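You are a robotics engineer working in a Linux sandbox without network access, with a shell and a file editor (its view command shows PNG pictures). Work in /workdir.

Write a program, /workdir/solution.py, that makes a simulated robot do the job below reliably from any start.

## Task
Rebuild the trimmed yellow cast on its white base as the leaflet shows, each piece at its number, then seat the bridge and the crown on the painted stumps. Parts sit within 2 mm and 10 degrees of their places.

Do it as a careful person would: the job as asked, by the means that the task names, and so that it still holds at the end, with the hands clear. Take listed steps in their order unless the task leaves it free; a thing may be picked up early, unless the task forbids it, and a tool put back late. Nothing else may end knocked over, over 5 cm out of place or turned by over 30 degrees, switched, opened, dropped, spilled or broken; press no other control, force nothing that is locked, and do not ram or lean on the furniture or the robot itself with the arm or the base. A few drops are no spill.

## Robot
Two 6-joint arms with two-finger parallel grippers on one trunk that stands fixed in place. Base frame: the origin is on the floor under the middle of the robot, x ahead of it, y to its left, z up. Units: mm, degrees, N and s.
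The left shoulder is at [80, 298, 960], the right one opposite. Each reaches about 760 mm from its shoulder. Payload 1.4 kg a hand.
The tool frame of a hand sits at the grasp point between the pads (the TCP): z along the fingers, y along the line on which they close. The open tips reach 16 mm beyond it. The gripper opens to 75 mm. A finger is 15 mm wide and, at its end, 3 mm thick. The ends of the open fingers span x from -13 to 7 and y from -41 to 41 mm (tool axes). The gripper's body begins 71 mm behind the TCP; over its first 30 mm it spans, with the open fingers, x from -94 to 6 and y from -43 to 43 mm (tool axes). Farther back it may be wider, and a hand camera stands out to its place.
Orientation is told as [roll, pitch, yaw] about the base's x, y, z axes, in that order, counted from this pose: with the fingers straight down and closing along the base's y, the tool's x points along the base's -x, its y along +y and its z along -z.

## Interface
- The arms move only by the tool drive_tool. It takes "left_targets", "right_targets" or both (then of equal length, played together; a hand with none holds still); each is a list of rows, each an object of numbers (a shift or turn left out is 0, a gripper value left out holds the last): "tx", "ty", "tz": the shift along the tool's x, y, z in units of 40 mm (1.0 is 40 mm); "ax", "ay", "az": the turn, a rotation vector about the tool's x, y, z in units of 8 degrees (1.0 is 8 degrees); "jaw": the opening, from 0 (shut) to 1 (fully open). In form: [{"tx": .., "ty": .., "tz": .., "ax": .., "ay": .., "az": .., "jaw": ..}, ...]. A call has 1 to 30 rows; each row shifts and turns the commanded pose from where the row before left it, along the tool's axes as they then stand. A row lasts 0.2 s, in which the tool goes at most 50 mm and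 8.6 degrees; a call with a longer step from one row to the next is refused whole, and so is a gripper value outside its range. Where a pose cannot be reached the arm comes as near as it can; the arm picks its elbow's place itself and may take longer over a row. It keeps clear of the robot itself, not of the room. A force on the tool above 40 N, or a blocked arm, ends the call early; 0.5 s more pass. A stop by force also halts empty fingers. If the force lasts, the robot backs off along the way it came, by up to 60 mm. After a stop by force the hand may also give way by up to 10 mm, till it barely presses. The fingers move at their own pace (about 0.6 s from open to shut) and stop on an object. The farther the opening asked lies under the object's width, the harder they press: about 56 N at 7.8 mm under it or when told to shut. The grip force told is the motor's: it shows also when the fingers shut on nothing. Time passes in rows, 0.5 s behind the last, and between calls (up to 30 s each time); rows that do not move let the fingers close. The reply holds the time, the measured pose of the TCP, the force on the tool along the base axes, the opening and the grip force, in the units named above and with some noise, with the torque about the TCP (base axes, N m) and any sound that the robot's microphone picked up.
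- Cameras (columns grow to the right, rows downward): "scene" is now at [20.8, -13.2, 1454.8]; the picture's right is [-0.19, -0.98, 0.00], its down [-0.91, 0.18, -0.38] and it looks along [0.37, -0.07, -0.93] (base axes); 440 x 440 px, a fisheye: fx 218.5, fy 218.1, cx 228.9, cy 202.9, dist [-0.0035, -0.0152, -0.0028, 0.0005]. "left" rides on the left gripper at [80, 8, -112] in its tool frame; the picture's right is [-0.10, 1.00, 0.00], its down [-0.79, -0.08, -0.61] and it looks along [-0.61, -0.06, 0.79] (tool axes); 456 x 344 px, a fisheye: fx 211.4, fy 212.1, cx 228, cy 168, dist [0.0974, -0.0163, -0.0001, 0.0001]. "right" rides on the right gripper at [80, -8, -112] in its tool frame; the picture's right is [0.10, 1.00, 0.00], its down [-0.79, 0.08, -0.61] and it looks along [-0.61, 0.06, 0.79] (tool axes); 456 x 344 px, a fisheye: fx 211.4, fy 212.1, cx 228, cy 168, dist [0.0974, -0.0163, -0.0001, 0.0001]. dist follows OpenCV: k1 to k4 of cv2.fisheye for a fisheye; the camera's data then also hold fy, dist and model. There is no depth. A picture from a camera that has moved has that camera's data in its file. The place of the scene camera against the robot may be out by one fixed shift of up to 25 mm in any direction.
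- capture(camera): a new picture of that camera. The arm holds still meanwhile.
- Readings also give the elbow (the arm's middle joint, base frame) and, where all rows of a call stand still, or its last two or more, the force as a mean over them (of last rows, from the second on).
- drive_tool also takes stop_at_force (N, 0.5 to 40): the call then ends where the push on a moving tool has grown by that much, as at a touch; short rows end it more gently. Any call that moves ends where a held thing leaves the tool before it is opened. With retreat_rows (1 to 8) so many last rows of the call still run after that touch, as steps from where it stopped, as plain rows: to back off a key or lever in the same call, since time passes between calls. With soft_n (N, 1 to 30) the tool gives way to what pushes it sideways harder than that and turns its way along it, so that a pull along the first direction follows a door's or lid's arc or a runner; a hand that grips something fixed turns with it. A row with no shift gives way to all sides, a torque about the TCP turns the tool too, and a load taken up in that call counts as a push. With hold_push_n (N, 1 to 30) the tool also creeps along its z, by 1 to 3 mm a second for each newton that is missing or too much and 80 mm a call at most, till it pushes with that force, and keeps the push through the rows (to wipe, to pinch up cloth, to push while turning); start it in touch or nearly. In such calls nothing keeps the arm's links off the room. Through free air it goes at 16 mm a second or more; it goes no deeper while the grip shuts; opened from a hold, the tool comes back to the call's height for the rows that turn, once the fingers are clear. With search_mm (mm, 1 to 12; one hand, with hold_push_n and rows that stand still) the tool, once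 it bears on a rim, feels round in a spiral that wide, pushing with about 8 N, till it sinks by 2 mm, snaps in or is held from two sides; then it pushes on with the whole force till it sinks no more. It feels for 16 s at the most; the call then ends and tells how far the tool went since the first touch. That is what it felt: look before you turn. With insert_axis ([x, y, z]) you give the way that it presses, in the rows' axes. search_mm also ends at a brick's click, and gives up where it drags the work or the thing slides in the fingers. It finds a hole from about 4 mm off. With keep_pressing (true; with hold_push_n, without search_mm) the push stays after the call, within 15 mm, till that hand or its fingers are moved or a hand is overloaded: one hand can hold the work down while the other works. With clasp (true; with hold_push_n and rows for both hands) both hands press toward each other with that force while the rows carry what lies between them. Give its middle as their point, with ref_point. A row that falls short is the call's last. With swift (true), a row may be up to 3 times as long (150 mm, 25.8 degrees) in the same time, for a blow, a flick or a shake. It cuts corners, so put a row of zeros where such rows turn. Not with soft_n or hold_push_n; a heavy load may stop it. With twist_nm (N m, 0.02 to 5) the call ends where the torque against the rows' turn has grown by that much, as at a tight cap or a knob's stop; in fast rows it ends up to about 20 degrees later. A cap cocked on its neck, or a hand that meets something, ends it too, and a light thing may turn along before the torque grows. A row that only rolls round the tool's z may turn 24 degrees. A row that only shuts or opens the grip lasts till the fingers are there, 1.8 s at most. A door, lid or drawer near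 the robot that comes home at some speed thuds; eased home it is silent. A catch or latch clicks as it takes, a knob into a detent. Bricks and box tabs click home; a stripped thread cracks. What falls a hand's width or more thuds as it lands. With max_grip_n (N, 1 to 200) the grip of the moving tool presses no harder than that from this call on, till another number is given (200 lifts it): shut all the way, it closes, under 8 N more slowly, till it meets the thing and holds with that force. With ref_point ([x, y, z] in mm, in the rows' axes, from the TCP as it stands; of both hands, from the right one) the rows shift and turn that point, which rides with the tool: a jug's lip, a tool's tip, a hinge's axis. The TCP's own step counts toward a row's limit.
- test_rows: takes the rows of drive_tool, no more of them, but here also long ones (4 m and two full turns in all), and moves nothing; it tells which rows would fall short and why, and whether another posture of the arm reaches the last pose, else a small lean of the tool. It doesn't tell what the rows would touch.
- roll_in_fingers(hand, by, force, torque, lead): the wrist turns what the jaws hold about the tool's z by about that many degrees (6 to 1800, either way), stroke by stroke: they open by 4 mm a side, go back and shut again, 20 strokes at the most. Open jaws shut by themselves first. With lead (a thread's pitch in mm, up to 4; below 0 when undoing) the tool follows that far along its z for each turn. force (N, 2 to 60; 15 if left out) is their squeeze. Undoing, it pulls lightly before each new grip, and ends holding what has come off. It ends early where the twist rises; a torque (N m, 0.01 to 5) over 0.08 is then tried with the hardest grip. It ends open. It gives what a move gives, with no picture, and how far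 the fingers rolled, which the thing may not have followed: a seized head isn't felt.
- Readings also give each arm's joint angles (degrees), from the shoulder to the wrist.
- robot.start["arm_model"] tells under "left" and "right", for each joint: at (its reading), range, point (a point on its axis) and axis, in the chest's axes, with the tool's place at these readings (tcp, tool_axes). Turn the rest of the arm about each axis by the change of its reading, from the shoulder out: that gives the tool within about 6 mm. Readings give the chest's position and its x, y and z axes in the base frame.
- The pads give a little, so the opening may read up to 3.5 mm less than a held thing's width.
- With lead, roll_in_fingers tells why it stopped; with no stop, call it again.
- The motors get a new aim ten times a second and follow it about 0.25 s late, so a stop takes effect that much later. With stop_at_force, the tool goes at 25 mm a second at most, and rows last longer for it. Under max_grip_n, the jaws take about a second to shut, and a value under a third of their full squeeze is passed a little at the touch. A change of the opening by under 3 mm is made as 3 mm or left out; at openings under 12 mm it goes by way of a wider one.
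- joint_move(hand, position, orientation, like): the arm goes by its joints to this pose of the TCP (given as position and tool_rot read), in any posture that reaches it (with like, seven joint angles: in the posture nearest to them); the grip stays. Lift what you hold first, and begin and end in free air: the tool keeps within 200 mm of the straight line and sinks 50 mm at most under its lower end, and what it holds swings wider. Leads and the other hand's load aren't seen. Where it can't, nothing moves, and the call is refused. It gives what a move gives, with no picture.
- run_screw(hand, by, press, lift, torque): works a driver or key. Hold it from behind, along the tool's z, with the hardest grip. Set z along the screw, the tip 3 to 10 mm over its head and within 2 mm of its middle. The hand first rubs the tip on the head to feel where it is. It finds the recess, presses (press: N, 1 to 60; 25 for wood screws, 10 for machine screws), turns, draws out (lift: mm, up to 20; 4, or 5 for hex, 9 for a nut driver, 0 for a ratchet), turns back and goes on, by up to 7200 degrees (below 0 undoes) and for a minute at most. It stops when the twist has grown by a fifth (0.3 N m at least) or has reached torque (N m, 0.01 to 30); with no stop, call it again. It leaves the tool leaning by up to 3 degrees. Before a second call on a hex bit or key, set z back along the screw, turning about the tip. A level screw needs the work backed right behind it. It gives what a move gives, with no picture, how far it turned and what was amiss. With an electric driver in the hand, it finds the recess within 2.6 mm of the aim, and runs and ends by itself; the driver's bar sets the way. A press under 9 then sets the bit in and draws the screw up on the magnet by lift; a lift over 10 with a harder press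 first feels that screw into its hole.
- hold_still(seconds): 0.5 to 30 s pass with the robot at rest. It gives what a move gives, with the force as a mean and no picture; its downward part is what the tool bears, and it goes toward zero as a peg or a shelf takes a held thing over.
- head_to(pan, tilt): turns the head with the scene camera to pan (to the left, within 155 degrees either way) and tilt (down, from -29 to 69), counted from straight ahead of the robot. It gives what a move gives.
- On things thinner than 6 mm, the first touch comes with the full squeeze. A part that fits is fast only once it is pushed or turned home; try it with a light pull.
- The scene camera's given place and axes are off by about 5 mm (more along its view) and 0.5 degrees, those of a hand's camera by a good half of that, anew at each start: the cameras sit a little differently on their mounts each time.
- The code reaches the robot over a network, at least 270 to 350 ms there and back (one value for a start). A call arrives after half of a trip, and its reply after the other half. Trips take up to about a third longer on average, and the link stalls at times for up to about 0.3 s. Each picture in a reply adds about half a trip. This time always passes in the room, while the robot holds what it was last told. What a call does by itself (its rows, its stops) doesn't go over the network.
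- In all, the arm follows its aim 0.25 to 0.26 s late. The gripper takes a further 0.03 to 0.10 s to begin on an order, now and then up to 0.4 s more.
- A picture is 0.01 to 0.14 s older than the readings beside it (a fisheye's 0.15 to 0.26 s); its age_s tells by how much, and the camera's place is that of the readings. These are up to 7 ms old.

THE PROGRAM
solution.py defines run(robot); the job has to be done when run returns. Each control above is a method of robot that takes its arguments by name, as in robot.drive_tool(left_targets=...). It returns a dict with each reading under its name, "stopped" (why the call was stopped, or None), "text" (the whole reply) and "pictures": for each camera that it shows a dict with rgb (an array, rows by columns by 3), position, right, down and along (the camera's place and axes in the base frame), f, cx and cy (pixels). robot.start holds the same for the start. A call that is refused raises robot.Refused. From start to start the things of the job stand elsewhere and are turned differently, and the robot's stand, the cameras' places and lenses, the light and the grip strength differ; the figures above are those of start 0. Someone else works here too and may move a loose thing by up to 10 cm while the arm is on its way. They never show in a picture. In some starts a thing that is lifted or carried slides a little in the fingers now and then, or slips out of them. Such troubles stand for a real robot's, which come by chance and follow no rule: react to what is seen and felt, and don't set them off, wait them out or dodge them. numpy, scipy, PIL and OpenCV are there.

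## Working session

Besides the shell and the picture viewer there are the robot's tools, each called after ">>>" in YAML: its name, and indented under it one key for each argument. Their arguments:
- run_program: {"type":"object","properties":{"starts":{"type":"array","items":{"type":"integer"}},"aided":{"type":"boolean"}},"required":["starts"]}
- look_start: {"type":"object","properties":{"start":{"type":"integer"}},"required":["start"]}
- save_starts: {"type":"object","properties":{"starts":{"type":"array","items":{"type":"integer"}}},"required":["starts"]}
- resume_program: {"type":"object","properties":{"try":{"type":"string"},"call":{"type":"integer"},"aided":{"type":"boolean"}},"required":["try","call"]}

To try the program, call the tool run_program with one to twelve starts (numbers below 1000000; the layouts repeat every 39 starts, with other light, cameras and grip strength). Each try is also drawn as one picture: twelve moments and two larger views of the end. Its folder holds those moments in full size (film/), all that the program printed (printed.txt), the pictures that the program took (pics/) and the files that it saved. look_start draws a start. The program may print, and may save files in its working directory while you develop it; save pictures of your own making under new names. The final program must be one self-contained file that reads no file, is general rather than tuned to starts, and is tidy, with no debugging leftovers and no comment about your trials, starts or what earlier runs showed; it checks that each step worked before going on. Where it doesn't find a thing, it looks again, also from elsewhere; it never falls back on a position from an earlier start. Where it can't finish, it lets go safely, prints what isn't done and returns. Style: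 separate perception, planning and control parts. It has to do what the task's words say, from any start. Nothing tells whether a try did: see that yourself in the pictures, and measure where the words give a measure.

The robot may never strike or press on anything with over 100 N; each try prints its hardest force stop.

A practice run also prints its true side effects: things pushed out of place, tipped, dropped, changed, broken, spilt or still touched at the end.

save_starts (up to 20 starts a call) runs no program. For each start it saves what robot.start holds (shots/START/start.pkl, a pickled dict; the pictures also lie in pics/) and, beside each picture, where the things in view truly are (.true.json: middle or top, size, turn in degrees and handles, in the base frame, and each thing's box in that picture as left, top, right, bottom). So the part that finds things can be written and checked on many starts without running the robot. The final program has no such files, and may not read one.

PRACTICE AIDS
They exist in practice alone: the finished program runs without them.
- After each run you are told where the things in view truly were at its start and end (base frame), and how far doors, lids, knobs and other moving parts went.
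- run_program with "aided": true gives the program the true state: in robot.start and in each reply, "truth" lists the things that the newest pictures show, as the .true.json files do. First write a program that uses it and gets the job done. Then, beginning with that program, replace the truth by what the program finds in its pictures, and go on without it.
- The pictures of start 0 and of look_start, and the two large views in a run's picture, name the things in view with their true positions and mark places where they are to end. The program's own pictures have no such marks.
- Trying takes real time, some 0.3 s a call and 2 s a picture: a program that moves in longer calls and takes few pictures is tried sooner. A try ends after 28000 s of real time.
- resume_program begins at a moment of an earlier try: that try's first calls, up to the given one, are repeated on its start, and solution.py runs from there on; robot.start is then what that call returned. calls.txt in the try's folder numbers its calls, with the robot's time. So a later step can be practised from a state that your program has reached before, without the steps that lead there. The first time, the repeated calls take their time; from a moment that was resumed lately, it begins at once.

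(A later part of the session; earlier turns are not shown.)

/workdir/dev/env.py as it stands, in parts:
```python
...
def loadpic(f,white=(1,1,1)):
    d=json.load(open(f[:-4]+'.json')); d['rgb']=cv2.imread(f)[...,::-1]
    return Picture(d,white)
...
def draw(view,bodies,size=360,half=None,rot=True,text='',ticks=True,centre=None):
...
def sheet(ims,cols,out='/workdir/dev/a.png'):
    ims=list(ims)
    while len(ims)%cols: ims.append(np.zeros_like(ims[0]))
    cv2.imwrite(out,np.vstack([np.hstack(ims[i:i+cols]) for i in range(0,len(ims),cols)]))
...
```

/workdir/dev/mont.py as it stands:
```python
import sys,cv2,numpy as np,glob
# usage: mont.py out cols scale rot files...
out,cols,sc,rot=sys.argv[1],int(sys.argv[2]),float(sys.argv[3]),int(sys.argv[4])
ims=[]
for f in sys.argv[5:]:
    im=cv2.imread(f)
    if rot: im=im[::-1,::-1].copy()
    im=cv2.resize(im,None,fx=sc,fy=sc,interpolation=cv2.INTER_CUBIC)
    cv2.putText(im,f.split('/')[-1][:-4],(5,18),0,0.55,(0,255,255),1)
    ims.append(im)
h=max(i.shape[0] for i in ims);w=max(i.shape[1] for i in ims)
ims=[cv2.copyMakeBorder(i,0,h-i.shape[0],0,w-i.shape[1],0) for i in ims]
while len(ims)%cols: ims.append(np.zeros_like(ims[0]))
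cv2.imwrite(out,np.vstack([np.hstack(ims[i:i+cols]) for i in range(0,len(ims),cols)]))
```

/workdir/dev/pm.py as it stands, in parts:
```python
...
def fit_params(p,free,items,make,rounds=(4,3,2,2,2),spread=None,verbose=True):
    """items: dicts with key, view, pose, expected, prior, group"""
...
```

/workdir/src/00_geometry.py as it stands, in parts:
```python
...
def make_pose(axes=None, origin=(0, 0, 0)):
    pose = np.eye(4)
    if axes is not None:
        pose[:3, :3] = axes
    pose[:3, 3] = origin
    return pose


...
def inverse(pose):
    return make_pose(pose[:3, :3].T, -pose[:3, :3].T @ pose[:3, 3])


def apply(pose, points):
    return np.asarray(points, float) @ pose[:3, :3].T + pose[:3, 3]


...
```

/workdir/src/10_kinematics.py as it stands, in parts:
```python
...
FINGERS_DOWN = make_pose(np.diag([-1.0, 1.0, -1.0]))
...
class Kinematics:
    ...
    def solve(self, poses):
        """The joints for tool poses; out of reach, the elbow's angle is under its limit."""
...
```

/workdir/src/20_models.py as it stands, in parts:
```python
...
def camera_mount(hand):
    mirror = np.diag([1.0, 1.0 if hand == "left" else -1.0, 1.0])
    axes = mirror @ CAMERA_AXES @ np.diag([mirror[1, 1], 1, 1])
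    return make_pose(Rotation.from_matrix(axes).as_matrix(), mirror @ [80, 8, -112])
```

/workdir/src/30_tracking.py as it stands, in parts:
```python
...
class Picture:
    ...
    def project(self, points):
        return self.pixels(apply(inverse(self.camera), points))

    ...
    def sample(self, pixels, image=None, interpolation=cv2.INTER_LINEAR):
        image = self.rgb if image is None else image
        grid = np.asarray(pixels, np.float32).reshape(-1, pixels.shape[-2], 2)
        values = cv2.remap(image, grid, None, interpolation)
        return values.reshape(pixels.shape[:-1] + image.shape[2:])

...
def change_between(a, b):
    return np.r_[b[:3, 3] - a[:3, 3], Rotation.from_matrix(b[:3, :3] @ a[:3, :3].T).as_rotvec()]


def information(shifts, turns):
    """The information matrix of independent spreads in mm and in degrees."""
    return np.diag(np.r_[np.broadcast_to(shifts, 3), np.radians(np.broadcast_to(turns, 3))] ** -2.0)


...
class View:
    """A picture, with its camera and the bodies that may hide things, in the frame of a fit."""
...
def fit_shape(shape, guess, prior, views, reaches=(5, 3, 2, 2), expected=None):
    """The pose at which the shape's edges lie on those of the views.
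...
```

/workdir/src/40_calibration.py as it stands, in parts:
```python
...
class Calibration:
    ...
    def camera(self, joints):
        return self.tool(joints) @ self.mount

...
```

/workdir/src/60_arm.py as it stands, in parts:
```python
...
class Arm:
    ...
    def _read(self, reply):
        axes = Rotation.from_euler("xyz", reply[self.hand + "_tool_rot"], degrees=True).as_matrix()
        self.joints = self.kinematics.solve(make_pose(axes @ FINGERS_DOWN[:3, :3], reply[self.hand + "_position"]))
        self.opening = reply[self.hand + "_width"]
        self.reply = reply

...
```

>>> run_program:
  starts: [5]
  aided: true

```text
start 5: the program crashed; ended at 185 s after 71 calls; force stops 0; side effects: none; picture: runs/012_start5/film.png
truly, at the start (base frame, mm): white cast base middle [467.0, 113.0, 767.0], turned -132.0 degrees; red die middle [252.0, 52.0, 754.0], turned -119.0 degrees; gap piece middle [420.0, 264.0, 751.0], turned 113.0 degrees; blue die middle [467.0, 228.0, 754.0], turned 32.0 degrees; short front piece middle [358.0, 145.0, 760.0], turned -45.0 degrees; long front piece middle [535.0, -156.0, 755.0], turned 154.0 degrees; green die middle [378.0, 60.0, 754.0], turned 174.0 degrees; molar piece middle [447.0, 14.0, 745.0], turned 144.0 degrees; porcelain bridge middle [410.0, 200.0, 766.0], turned -45.0 degrees; wooden die rack middle [357.0, 145.0, 753.0], turned -45.0 degrees; cast leaflet middle [707.0, 167.0, 873.0], turned -44.0 degrees
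truly, at the end (base frame, mm): white cast base middle [467.0, 113.0, 767.0], turned -132.0 degrees; red die middle [252.0, 52.0, 754.0], turned -119.0 degrees; gap piece middle [420.0, 264.0, 751.0], turned 113.0 degrees; blue die middle [467.0, 228.0, 754.0], turned 32.0 degrees; short front piece middle [358.0, 145.0, 760.0], turned -45.0 degrees; green die middle [378.0, 60.0, 754.0], turned 174.0 degrees; molar piece middle [447.0, 14.0, 745.0], turned 144.0 degrees; porcelain bridge middle [410.0, 200.0, 766.0], turned -45.0 degrees; porcelain crown middle [554.0, 2.0, 766.0], turned -45.0 degrees; wooden die rack middle [357.0, 145.0, 753.0], turned -45.0 degrees; wooden die rack middle [527.0, -25.0, 753.0], turned -45.0 degrees; blue polishing lens middle [650.0, -6.0, 764.0], turned -45.0 degrees; bur stand middle [603.0, -130.0, 751.0], turned -45.0 degrees; black sanding drum middle [669.0, -25.0, 767.0], turned -45.0 degrees; cast leaflet middle [707.0, 167.0, 873.0], turned -44.0 degrees; green polishing cone middle [688.0, -44.0, 770.0], turned -45.0 degrees
CK cal 42
90 [ 0.15  0.98 -0.16] [30.79 48.47 54.61 72.44 65.97 33.95]
90 [ 0.15  0.98 -0.16] [30.79 48.47 54.61 72.44 65.97 33.95]
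-90 [-0.15 -0.98 -0.16] [30.82 45.64 59.6  70.44 65.95 33.57]
0 [ 0.    0.46 -0.89] [ 57.33  32.9   70.98  68.02 147.84  65.54]
Traceback (most recent call last):
  File "solution.py", line 1082, in run
    L.glide([up,J[k]],rest=3); snap(L,other=R.tool,other_opening=R.opening); snap(R); L.glide(up)
                                                                                      ~~~~~~~^^^^
  File "solution.py", line 914, in glide
    return self.follow(self.paced(np.atleast_2d(waypoints), speed), rest)
           ~~~~~~~~~~~^^^^^^^^^^^^^^^^^^^^^^^^^^^^^^^^^^^^^^^^^^^^^^^^^^^
  File "solution.py", line 895, in follow
    return self.send(commands + commands[-1:] + [path[-1] - self.SAG] * rest, **options)
           ~~~~~~~~~^^^^^^^^^^^^^^^^^^^^^^^^^^^^^^^^^^^^^^^^^^^^^^^^^^^^^^^^^^^^^^^^^^^^
  File "solution.py", line 882, in send
    self._read(self.robot.drive_tool(**{self.hand + "_targets": rows}, **options))
               ~~~~~~~~~~~~~~~~~~~~~^^^^^^^^^^^^^^^^^^^^^^^^^^^^^^^^^^^^^^^^^^^^^
  File "solution.py", line 1044, in call
    self.n+=1; self.last=getattr(self.r,name)(**k); return self.last
                         ~~~~~~~~~~~~~~~~~~~~^^^^^
Refused: row 1 steps farther than a row can; nothing moved
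```

```bash
cd /workdir; ls runs/012_start5 runs/012_start5/pics | tail -32 | tr '\n' ' '; python dev/mont.py dev/a.png 2 1.7 1 $(ls runs/012_start5/pics/*left.png | tail -4)
```

```text
035_right.json 035_right.png 038_right.json 038_right.png 042_right.json 042_right.png 045_right.json 045_right.png 049_right.json 049_right.png 052_right.json 052_right.png 055_right.json 055_right.png 057_right.json 057_right.png 065_left.json 065_left.png 066_right.json 066_right.png 074_left.json 074_left.png 075_right.json 075_right.png 083_left.json 083_left.png 084_right.json 084_right.png 092_left.json 092_left.png 093_right.json 093_right.png 
```

View /workdir/dev/a.png

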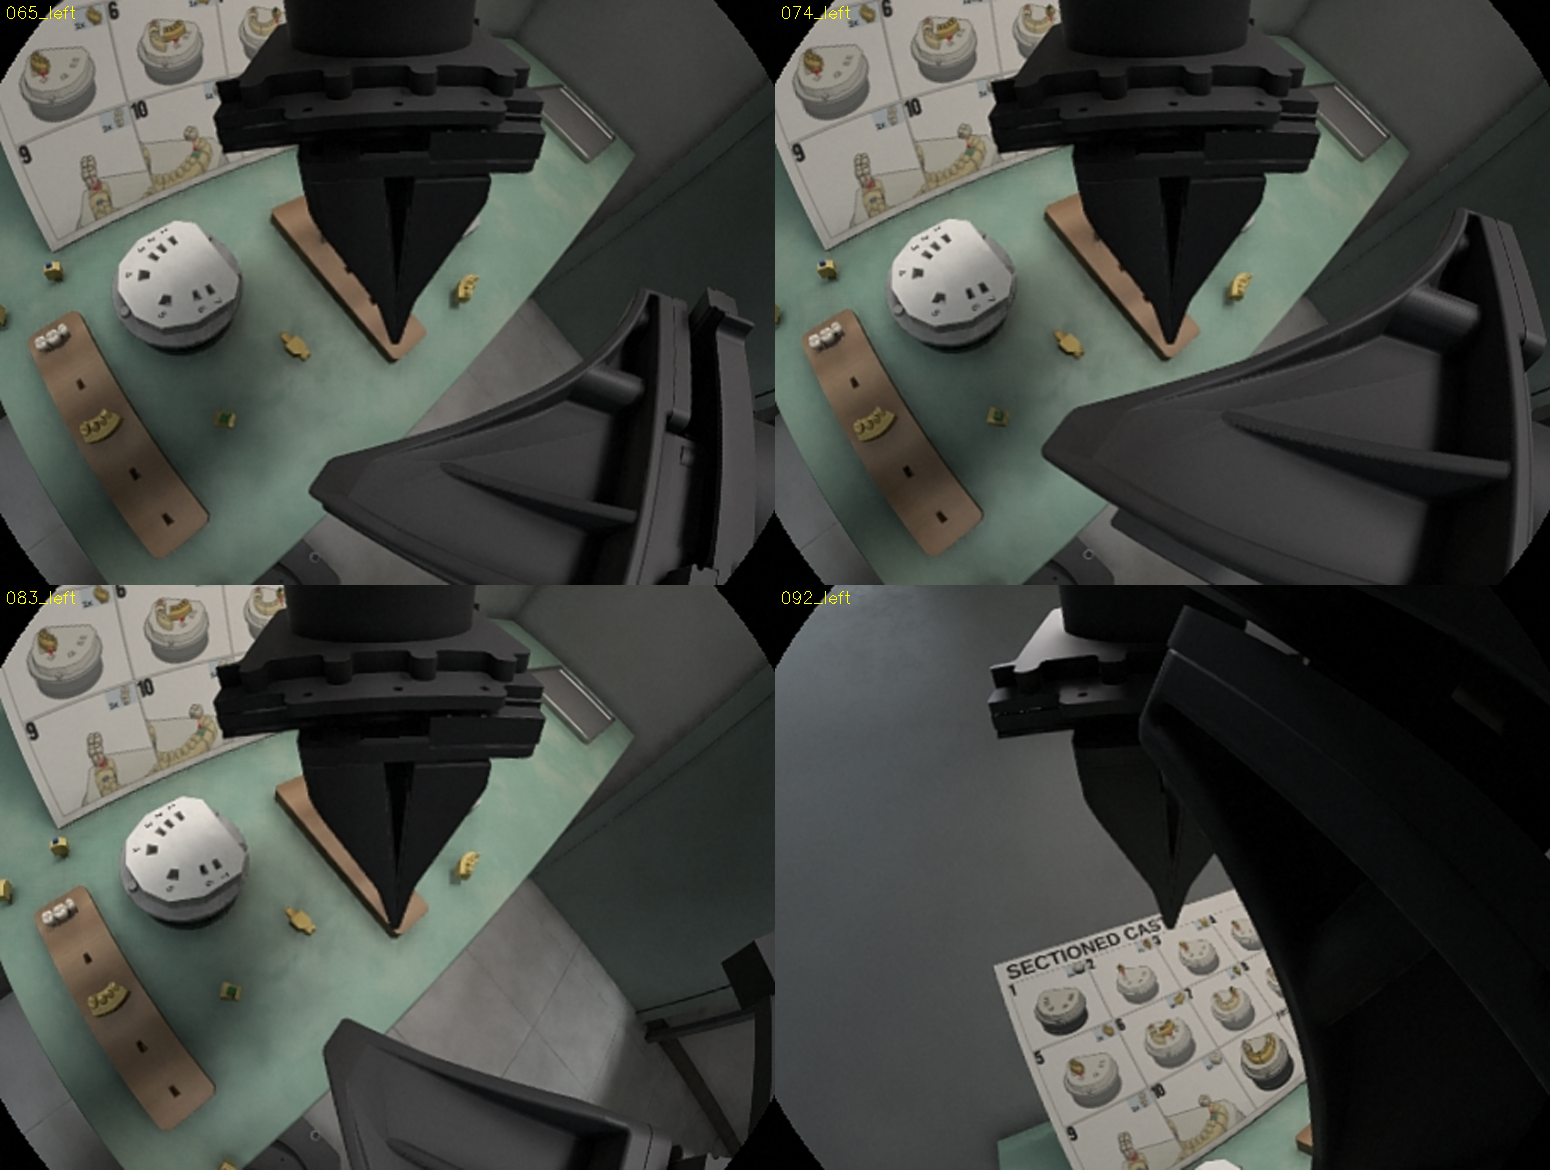

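```bash
cd /workdir; cat > dev/t.py <<'E'
exec(open('/workdir/dev/env.py').read())
L=[e for e in pickle.load(open('runs/012_start5/log.pkl','rb')) if e['hand']=='left']; fs=sorted(glob.glob('runs/012_start5/pics/*left.png'))[-4:]
ims=[]
for e,f in list(zip(L,fs))[:3]:
    p=loadpic(f); p.camera=e['camera']; T=e['other']; sg=np.sign(apply(inverse(T),p.camera[:3,3])[1]); k=6
    x,z=np.meshgrid(np.arange(-70,20,1/k),np.arange(-80,30,1/k))
    P=np.stack([x,0*x+sg*(e['other_opening']/2+1.5),z],-1); im=p.sample(p.project(apply(T,P)),interpolation=cv2.INTER_CUBIC)
    im=np.clip(im*2,0,255).astype(np.uint8)[...,::-1].copy()
    for v in range(-70,20,10): cv2.line(im,((v+70)*k,0),((v+70)*k,660),(0,0,255) if v==0 else (90,90,0),1); cv2.putText(im,str(v),((v+70)*k,12),0,.4,(0,255,255))
    for v in range(-80,30,10): cv2.line(im,(0,(v+80)*k),(540,(v+80)*k),(0,0,255) if v==0 else (90,90,0),1); cv2.putText(im,str(v),(0,(v+80)*k),0,.4,(0,255,255))
    ims.append(im); print(e['other_opening'])
sheet(ims,3)
E
python dev/t.py
```

```text
14.0
74.8
13.6
```

View /workdir/dev/a.png

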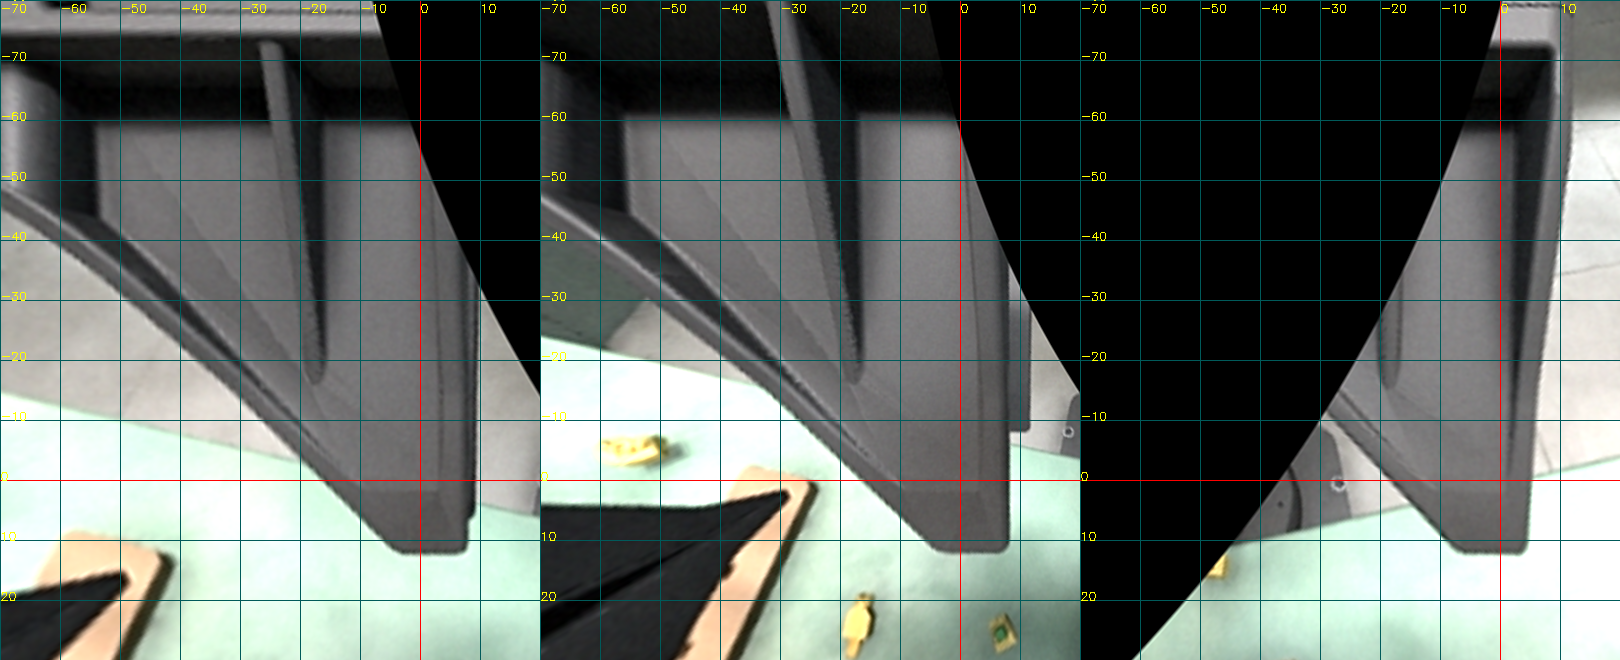

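```bash
cd /workdir; cat > dev/t.py <<'E'
exec(open('/workdir/dev/env.py').read())
ims=[]
for f in ['runs/012_start5/pics/066_right.png','runs/012_start5/pics/075_right.png','runs/012_start5/pics/065_left.png','shots/3/pics/000_left.png','shots/8/pics/000_right.png','shots/12/pics/000_left.png']:
    p=loadpic(f); h='left' if 'left' in f else 'right'; p.camera=camera_mount(h); k=5
    y,z=np.meshgrid(np.arange(-75,75,1/k),np.arange(-62,30,1/k))
    P=np.stack([0*y+6.5,y,z],-1); im=p.sample(p.project(P),interpolation=cv2.INTER_CUBIC)
    im=np.clip((np.maximum(im,0)/255)**.6*300,0,255).astype(np.uint8)[...,::-1].copy()
    for v in range(-70,75,10): cv2.line(im,((v+75)*k,0),((v+75)*k,660),(0,0,255) if v==0 else (90,90,0),1); cv2.putText(im,str(v),((v+75)*k,12),0,.4,(0,255,255))
    for v in range(-60,30,10): cv2.line(im,(0,(v+62)*k),(750,(v+62)*k),(0,0,255) if v==0 else (90,90,0),1); cv2.putText(im,str(v),(0,(v+62)*k),0,.4,(0,255,255))
    ims.append(im)
sheet(ims,2)
E
python dev/t.py
```

```text
(no output)
```

View /workdir/dev/a.png

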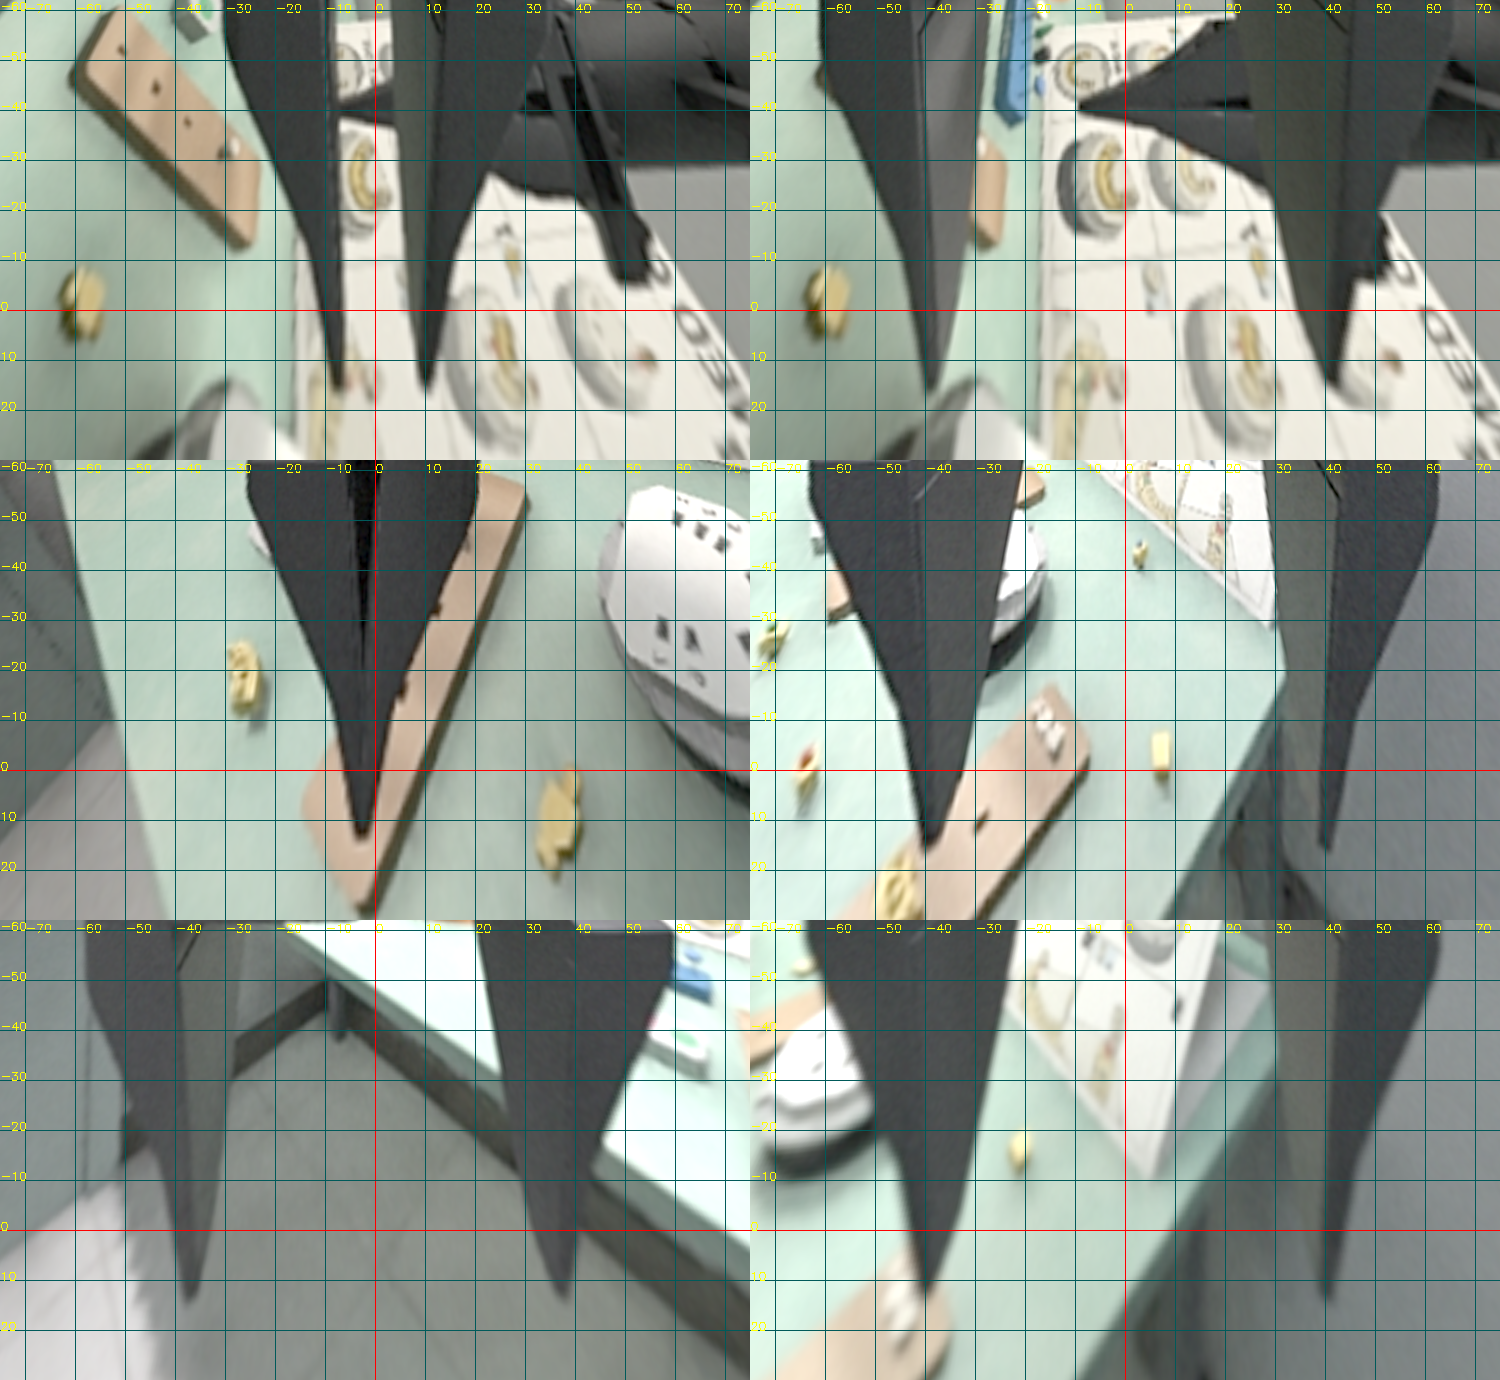

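```bash
cd /workdir; cat > dev/t.py <<'E'
exec(open('/workdir/dev/env.py').read()); exec(open('/workdir/dev/pm.py').read())
F0=dict(tip=16,front=6.5,front2=6.5,back0=-5.5,back1=-33,back2=-62,in0=0,in1=1.2,in2=3,out0=2,out1=6.5,out2=20,z1=-12,bo0=2,bo1=5)
def fingers(p,opening):
    secs=[(p['tip'],p['front'],p['back0'],p['in0'],p['out0'],p['bo0']),(p['z1'],p['front'],p['back1'],p['in1'],p['out1'],p['bo1']),(-38,p['front2'],p['back2'],p['in2'],p['out2'],p['out2'])]
    parts=[]
    for sg in(-1,1):
        R=[[(x,sg*(opening/2+y),z) for x,y in((f,i),(f,o),(b,i),(b,bo))] for z,f,b,i,o,bo in secs]
        parts+=[(np.array(R[0]+R[1]),'dark'),(np.array(R[1]+R[2]),'dark')]
    return parts
items=[]
def add(f,op):
    h='left' if 'left' in f else 'right'; p=loadpic(f); p.camera=camera_mount(h); s=Shape(fingers(F0,op)); s.sharp[:]=False
    v=View(p,p.camera); fit=fit_shape(s,np.eye(4),information(3,.4),[v],(8,6,4,3,2))
    if fit.support>.45: items.append(dict(key=op,view=v,pose=fit.pose,expected=np.eye(4),prior=information(2.5,.35),name=f))
for s in range(20):
    st=pickle.load(open(f'shots/{s}/start.pkl','rb'))
    for h in('left','right'): add(f'shots/{s}/pics/000_{h}.png',round(st[h+'_width'],1))
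for d in('012_start5','007_start2','007_start10','007_start18'):
    for f in sorted(glob.glob(f'runs/{d}/pics/*[lr]*t.png'))[3:17:2]: add(f,0.)
add('runs/012_start5/pics/066_right.png',14.)
print(len(items),sorted({i['key'] for i in items}))
_S=Shape
class Shape(_S):
    def __init__(s,*a,**k): _S.__init__(s,*a,**k); s.sharp[:]=False
p=fit_params(F0,[k for k in F0 if k not in('tip','front')],items,fingers,(4,3,3,2,2),spread={k:2 for k in F0})
E=np.array([change_between(np.eye(4),i['pose'])*[1,1,1,57,57,57] for i in items]); op=np.array([i['key'] for i in items])
print(E[op>20].mean(0),E[op>20].std(0)); print(E[op<20])
sheet([draw(it['view'],[(it['shape'],it['pose'])],400,text='%s %.2f'%(it['name'][:20],it['support'])) for it in items[::6][:12]],4)
E
python dev/t.py
```

```text
62 [0.0, 14.0, 74.9, 75.0, 75.1]
support 0.597 step 2.73
support 0.638 step 4.86
support 0.649 step 0.73
support 0.653 step 0.38
support 0.654 step 1.34
front2=4.52(0.03) back0=-6.43(0.08) back1=-32.56(0.10) back2=-61.19(0.05) in0=-0.50(0.01) in1=0.92(0.01) in2=3.36(0.01) out0=1.69(0.02) out1=6.50(0.02) out2=19.81(0.02) z1=-10.57(0.07) bo0=2.00(2.00) bo1=13.43(1.69)
[ 0.79  0.04 -2.61  0.13 -0.37 -0.07] [2.41 1.97 2.64 0.62 0.83 1.1 ]
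[[  3.83  -1.98  -9.14  -0.14   0.73  -0.34]
 [  3.67  -1.99  -8.96  -0.1    0.67  -0.71]
 [  4.08  -2.12  -9.43   0.1    0.91  -1.08]
 [  4.2    0.78  -7.51   0.76   0.99   1.53]
 [  1.38  -5.14   0.16  -0.27   1.21   1.65]
 [  1.47  -5.13   0.27  -0.3    1.21   1.23]
 [  1.55  -4.95   0.21  -0.7    1.11   0.36]
 [  4.14   1.59  -7.43  -0.27   1.21  -0.43]
 [  3.99   1.56  -7.1   -0.25   1.17  -0.68]
 [  3.82   1.57  -6.87  -0.23   1.24  -0.51]
 [  4.16   1.58  -7.51  -0.33   0.97  -0.32]
 [  3.6    1.57  -6.76  -0.32   1.06  -0.53]
 [  3.88   1.55  -7.1   -0.19   0.99  -0.58]
 [  3.31   1.52  -6.21  -0.26   0.81  -0.61]
 [  1.38  -2.77  -4.92   0.25   1.2    1.48]
 [  1.65  -2.53  -5.24  -0.36   1.01  -1.  ]
 [  2.01  -2.57  -5.57  -0.18   1.53  -0.04]
 [  0.51  -2.97  -3.75   0.37   0.98   1.85]
 [  1.69  -2.55  -5.49  -0.25   0.6   -1.4 ]
 [  5.16  -2.03 -10.89  -0.2    0.81  -0.66]
 [  1.15  -2.92  -4.77   0.45   0.95   1.52]
 [  2.37   1.14   0.76   0.33   3.41  -0.36]]
```

View /workdir/dev/a.png

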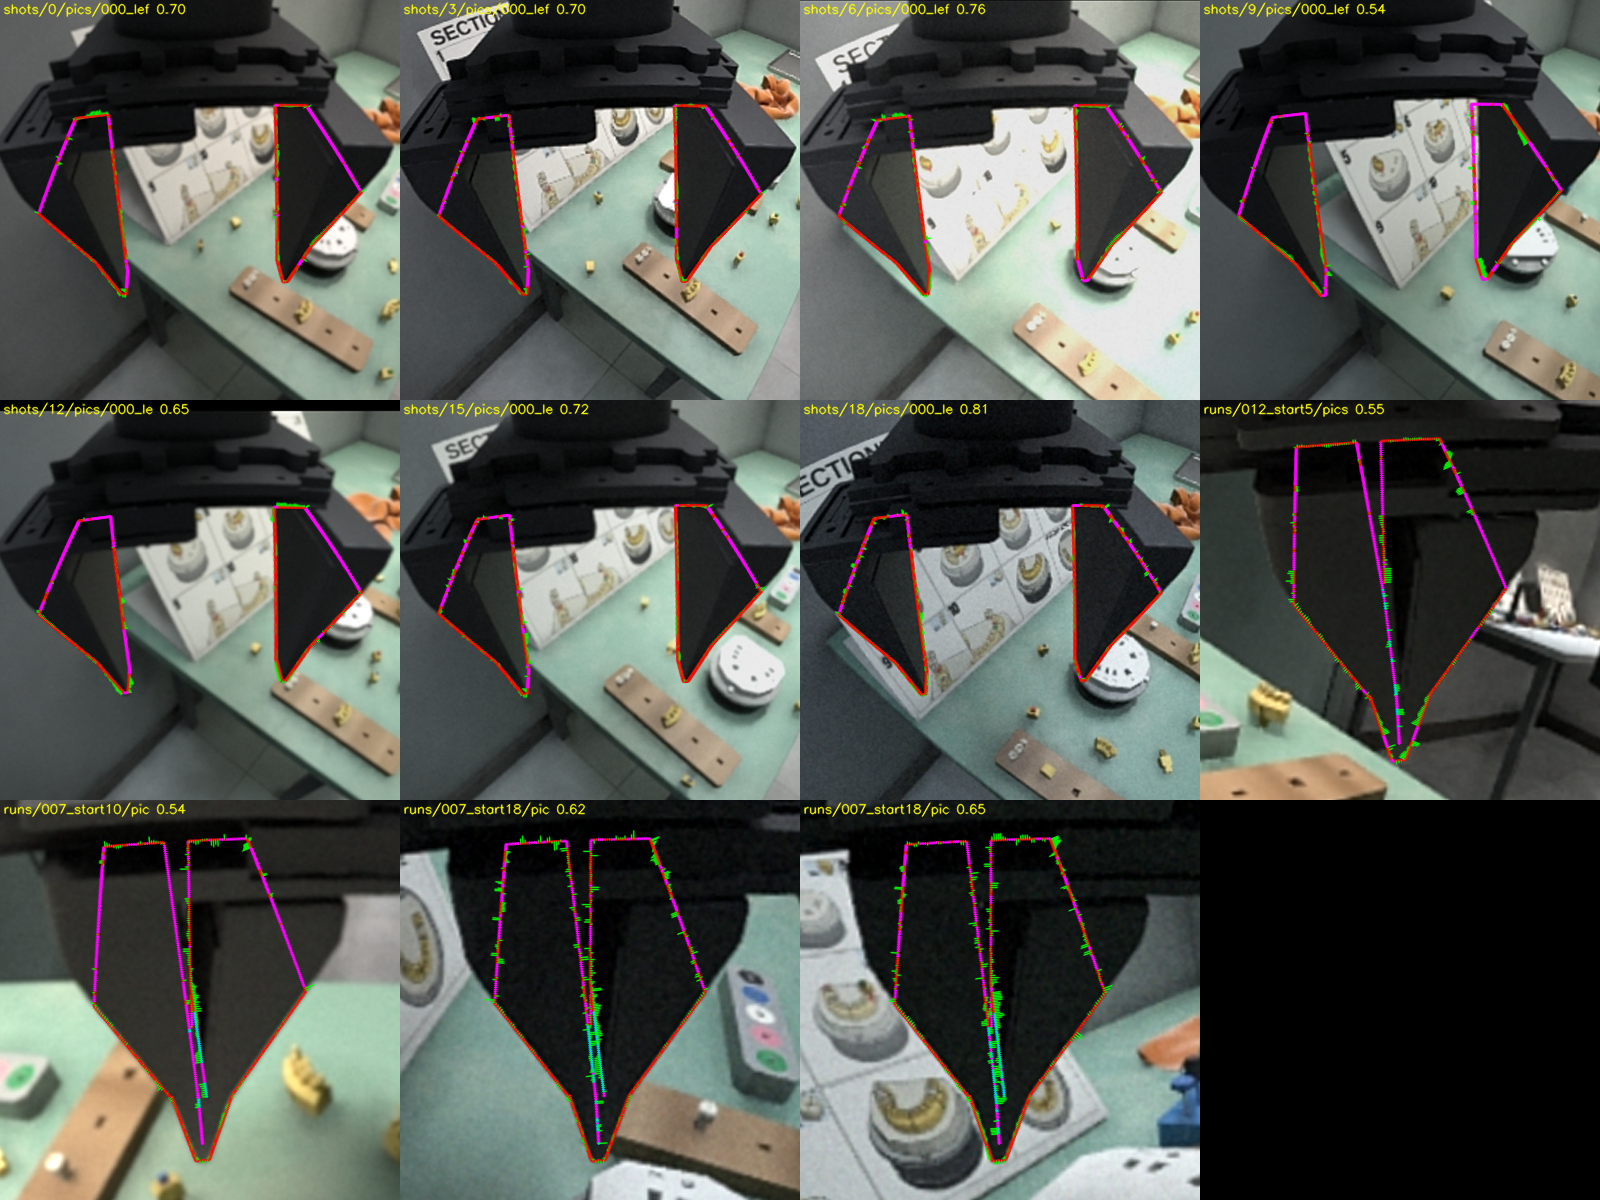

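```bash
cd /workdir; cat > dev/t.py <<'E'
exec(open('/workdir/dev/env.py').read()); exec(open('/workdir/dev/pm.py').read())
F0=dict(tip=16,front=6.5,front2=6.5,back0=-5.5,back1=-32,back2=-61,in0=0,in1=1.2,in2=3,out0=2,out1=6.5,out2=20,z1=-11,bo0=2,bo1=5)
def fingers(p,opening):
    secs=[(p['tip'],p['front'],p['back0'],p['in0'],p['out0'],p['bo0']),(p['z1'],p['front'],p['back1'],p['in1'],p['out1'],p['bo1']),(-38,p['front2'],p['back2'],p['in2'],p['out2'],p['out2'])]
    parts=[]
    for sg in(-1,1):
        R=[[(x,sg*(opening/2+y),z) for x,y in((f,i),(f,o),(b,i),(b,bo))] for z,f,b,i,o,bo in secs]
        parts+=[(np.array(R[0]+R[1]),'dark'),(np.array(R[1]+R[2]),'dark')]
    return parts
_S=Shape
class Shape(_S):
    def __init__(s,*a,**k):
        _S.__init__(s,*a,**k); s.sharp[:]=False; s.material=np.where(s.points[:,2]<-36,'hidden',s.material)
items=[]
def add(f,op):
    h='left' if 'left' in f else 'right'; p=loadpic(f); p.camera=camera_mount(h); s=Shape(fingers(F0,op))
    v=View(p,p.camera); fit=fit_shape(s,np.eye(4),information(3,.4),[v],(12,8,6,4,3,2))
    if fit.support>.6: items.append(dict(key=op,view=v,pose=fit.pose,expected=np.eye(4),prior=information(2.5,.35),name=f))
    return fit
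for s in range(20):
    st=pickle.load(open(f'shots/{s}/start.pkl','rb'))
    for h in('left','right'):
        fit=add(f'shots/{s}/pics/000_{h}.png',round(st[h+'_width'],1)); p=loadpic(f'shots/{s}/pics/000_{h}.png')
        T=make_pose(Rotation.from_euler('xyz',st[h+'_tool_rot'],degrees=True).as_matrix()@FINGERS_DOWN[:3,:3],st[h+'_position'])
        print(s,h,st[h+'_width'],p.focal,p.centre,np.abs(change_between(camera_mount(h),inverse(T)@p.camera)*[1,1,1,57,57,57]).max().round(2),round(fit.support,2),change_between(np.eye(4),fit.pose)*[1,1,1,57,57,57])
p=fit_params(F0,[k for k in F0 if k not in('tip','front','front2','bo0','bo1','in0')],items,fingers,(3,3,2,2,2),spread={k:2 for k in F0})
E=np.array([change_between(np.eye(4),i['pose'])*[1,1,1,57,57,57] for i in items]); op=np.array([i['key'] for i in items])
print(E[op>20].mean(0),E[op>20].std(0))
E
python dev/t.py
```

```text
0 left 75.0 [211.4 212.1] [228. 168.] 0.19 0.85 [-3.04  1.46 -3.13  0.76  0.73  1.32]
0 right 75.0 [211.4 212.1] [228. 168.] 1.26 0.89 [-2.33 -1.92 -5.54 -0.05  0.68 -0.6 ]
1 left 74.9 [211.4 212.1] [228. 168.] 0.42 0.85 [-2.67  5.68  0.32  0.19  1.59  1.2 ]
1 right 74.9 [211.4 212.1] [228. 168.] 2.47 0.89 [ 1.95 -1.02  1.15 -0.19  0.98 -0.69]
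2 left 74.9 [211.4 212.1] [228. 168.] 0.34 0.9 [ 0.78 -4.78  1.82  0.34  0.94  1.18]
2 right 74.9 [211.4 212.1] [228. 168.] 1.69 0.9 [ 1.8   0.72 -6.47 -0.17  0.83 -0.39]
3 left 75.0 [211.4 212.1] [228. 168.] 0.46 0.85 [ 2.83  1.3  -4.81  0.32  0.92  1.14]
3 right 75.0 [211.4 212.1] [228. 168.] 1.63 0.81 [-1.89 -1.3   1.08 -0.92  0.78 -1.38]
4 left 75.0 [211.4 212.1] [228. 168.] 0.47 0.85 [ 1.08  0.65 -4.42  0.49  0.86  0.76]
4 right 75.0 [211.4 212.1] [228. 168.] 1.59 0.77 [-0.36 -1.37 -0.69 -1.16  0.21 -1.29]
5 left 75.0 [211.4 212.1] [228. 168.] 0.54 0.85 [-0.12 -1.78 -2.1   0.77  1.21  1.5 ]
5 right 75.0 [211.4 212.1] [228. 168.] 1.52 0.72 [ 3.33  0.47 -4.89 -0.79  1.29 -1.21]
6 left 75.0 [211.4 212.1] [228. 168.] 0.29 0.86 [ 1.15  2.64 -5.35  0.58  0.69  0.22]
6 right 75.0 [211.4 212.1] [228. 168.] 1.78 0.81 [-3.31  1.48  0.11 -1.28 -0.26 -1.66]
7 left 74.9 [211.4 212.1] [228. 168.] 0.7 0.79 [ 0.64  3.73 -1.63  0.57  0.81  1.25]
7 right 74.9 [211.4 212.1] [228. 168.] 1.99 0.8 [-1.71  1.51 -4.48 -0.81  1.17 -1.89]
8 left 75.0 [211.4 212.1] [228. 168.] 0.2 0.86 [-0.46 -0.13  0.27  1.26  0.7   1.52]
8 right 75.0 [211.4 212.1] [228. 168.] 1.16 0.76 [-2.2   0.06  1.75 -0.7   0.8  -0.89]
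9 left 75.1 [211.4 212.1] [228. 168.] 0.41 0.89 [ 4.64  1.46 -3.42  0.76  0.97  1.68]
9 right 75.1 [211.4 212.1] [228. 168.] 1.16 0.9 [-4.16  1.39  1.63 -0.06  0.95 -0.61]
10 left 75.0 [211.4 212.1] [228. 168.] 0.36 0.85 [ 3.67  1.8  -5.96  0.81  0.93  1.01]
10 right 75.0 [211.4 212.1] [228. 168.] 1.43 0.91 [-0.8  -2.63 -2.47  0.42  0.82 -0.04]
11 left 75.0 [211.4 212.1] [228. 168.] 0.33 0.87 [ 3.89  1.88 -7.2   1.06  1.29  1.15]
11 right 75.0 [211.4 212.1] [228. 168.] 1.52 0.77 [-2.97 -1.5  -3.61 -0.43  1.53 -1.18]
12 left 75.0 [211.4 212.1] [228. 168.] 0.36 0.78 [ 3.82  1.27 -9.34  0.81  0.96  1.55]
12 right 75.0 [211.4 212.1] [228. 168.] 1.29 0.81 [ 4.15  1.57 -3.52 -0.86  1.28 -1.57]
13 left 75.0 [211.4 212.1] [228. 168.] 0.33 0.91 [-0.49  0.81  2.15  0.1   0.31  0.27]
13 right 75.0 [211.4 212.1] [228. 168.] 1.32 0.82 [ 1.74 -1.31 -1.99 -1.14  1.43 -1.77]
14 left 75.0 [211.4 212.1] [228. 168.] 0.23 0.88 [-0.85 -1.43  3.02  0.82  0.91  1.77]
14 right 75.0 [211.4 212.1] [228. 168.] 1.39 0.88 [ 3.98 -2.16 -1.94 -0.48  1.   -0.78]
15 left 75.0 [211.4 212.1] [228. 168.] 0.18 0.85 [-1.63  2.72 -4.34  0.6   0.9   1.07]
15 right 75.0 [211.4 212.1] [228. 168.] 1.35 0.93 [-1.12 -2.52 -2.88  0.08  0.85 -0.54]
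16 left 75.0 [211.4 212.1] [228. 168.] 0.5 0.86 [ 0.56  0.92 -0.03  1.06  0.69  1.38]
16 right 75.0 [211.4 212.1] [228. 168.] 1.46 0.92 [ 0.21 -3.54  0.29 -0.17  0.38 -0.65]
17 left 75.0 [211.4 212.1] [228. 168.] 0.26 0.81 [ 4.67 -1.64 -3.91  1.14  0.98  1.5 ]
17 right 75.0 [211.4 212.1] [228. 168.] 1.18 0.91 [-4.61  0.71  2.16 -0.41  0.87 -0.77]
18 left 75.0 [211.4 212.1] [228. 168.] 0.47 0.91 [ 1.11 -2.71 -3.72  0.46  1.    0.34]
18 right 75.0 [211.4 212.1] [228. 168.] 1.51 0.85 [-0.07  0.46  0.22 -0.94  0.76 -1.5 ]
19 left 75.0 [211.4 212.1] [228. 168.] 0.53 0.88 [ 3.02 -0.05 -2.87  0.66  1.31  1.27]
19 right 75.0 [211.4 212.1] [228. 168.] 1.33 0.79 [-0.79  1.95 -0.55 -1.36  1.47 -2.39]
support 0.848 step 19.61
support 0.907 step 6.03
support 0.902 step 3.9
support 0.898 step 1.71
support 0.895 step 0.82
back0=-5.96(0.08) back1=-25.85(0.28) back2=-53.85(0.44) in1=0.07(0.06) in2=2.68(0.10) out0=2.59(0.03) out1=7.33(0.04) out2=18.82(0.07) z1=-10.50(0.11)
[-0.4   0.09 -1.21  0.22  0.02  0.11] [2.52 2.03 2.84 0.2  0.19 0.19]
```

```bash
cd /workdir; cat > dev/t2.py <<'E'
exec(open('/workdir/dev/env.py').read())
for h in('left','right'):
  D=[]
  for s in range(20):
    st=pickle.load(open(f'shots/{s}/start.pkl','rb')); p=loadpic(f'shots/{s}/pics/000_{h}.png')
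    T=make_pose(Rotation.from_euler('xyz',st[h+'_tool_rot'],degrees=True).as_matrix()@FINGERS_DOWN[:3,:3],st[h+'_position'])
    D.append(change_between(camera_mount(h),inverse(T)@p.camera)*[1,1,1,57,57,57])
  print(np.mean(D,0),np.std(D,0))
for h in('left','right'):
    D=[]
    for f in sorted(glob.glob(f'runs/012_start5/pics/*_{h}.png')):
        p=loadpic(f); k=Kinematics(h); T=p.camera@inverse(camera_mount(h)); D.append(k.solve(T))
    print(np.array(D)[:3])
print(open('runs/012_start5/pics/035_right.json').read())
E
python dev/t2.py
sed -i "s/^F0=.*/F0=dict(tip=15.4,front=6.0,front2=6.0,back0=-5.5,back1=-32,back2=-64,in0=0,in1=1.2,in2=3,out0=2.4,out1=7,out2=19,z1=-11,bo0=2,bo1=5,bi0=0,bi1=2,bi2=5)/; s/((f,i),(f,o),(b,i),(b,bo))\] for z,f,b,i,o,bo in secs\]/((f,i),(f,o),(b,bi),(b,max(bo,bi+1)))] for (z,f,b,i,o,bo),bi in zip(secs,(p['bi0'],p['bi1'],p['bi2']))]/; /^        print(s,h/d; s/^p=fit_params.*/p=fit_params(F0,['back0','out0','out1','out2','z1','bi1','bi2'],items,fingers,(3,3,2,2,2,2),spread={k:2 for k in F0})/" dev/t.py; echo "sheet([draw(it['view'],[(it['shape'],it['pose'])],500,text='%s %.2f'%(it['name'][:20],it['support'])) for it in items[::7][:6]],3)" >> dev/t.py; python dev/t.py
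```

```text
[ 0.02 -0.14 -0.26  0.01  0.05  0.01] [0.22 0.21 0.2  0.05 0.05 0.06]
[0.02 0.18 1.5  0.02 0.04 0.04] [0.58 0.48 0.3  0.05 0.05 0.06]
[[ -7.7    9.29  94.76  75.57  89.61  -8.32]
 [ 24.84  48.63  58.49  61.86  88.26  -7.91]
 [ 31.63  31.04  97.43  42.51 127.61 106.68]]
[[-16.29   6.77  98.98  74.26  90.66 -15.99]
 [ 47.25  52.1   54.73  40.11  96.51  10.14]
 [ 48.34  68.26  30.31  75.8  126.36 107.28]]
{"position": [358.0, 33.8, 932.8], "right": [-0.6406, 0.7662, -0.0516], "down": [0.2145, 0.2431, 0.946], "along": [0.7374, 0.5949, -0.3201], "f": 211.4, "cx": 228.0, "cy": 168.0, "fy": 212.1, "dist": [0.0974, -0.0163, -0.0001, 0.0001], "model": "fisheye", "age_s": 0.233}
support 0.876 step 0.76
support 0.883 step 0.49
support 0.884 step 0.16
support 0.884 step 0.06
support 0.884 step 0.03
support 0.884 step 0.01
back0=-6.75(0.08) out0=2.55(0.03) out1=7.44(0.04) out2=18.42(0.07) z1=-11.69(0.11) bi1=1.20(0.03) bi2=5.02(0.03)
[ 0.08  0.09 -0.52  0.22 -0.1   0.1 ] [2.53 2.   2.88 0.41 0.2  0.51]
```

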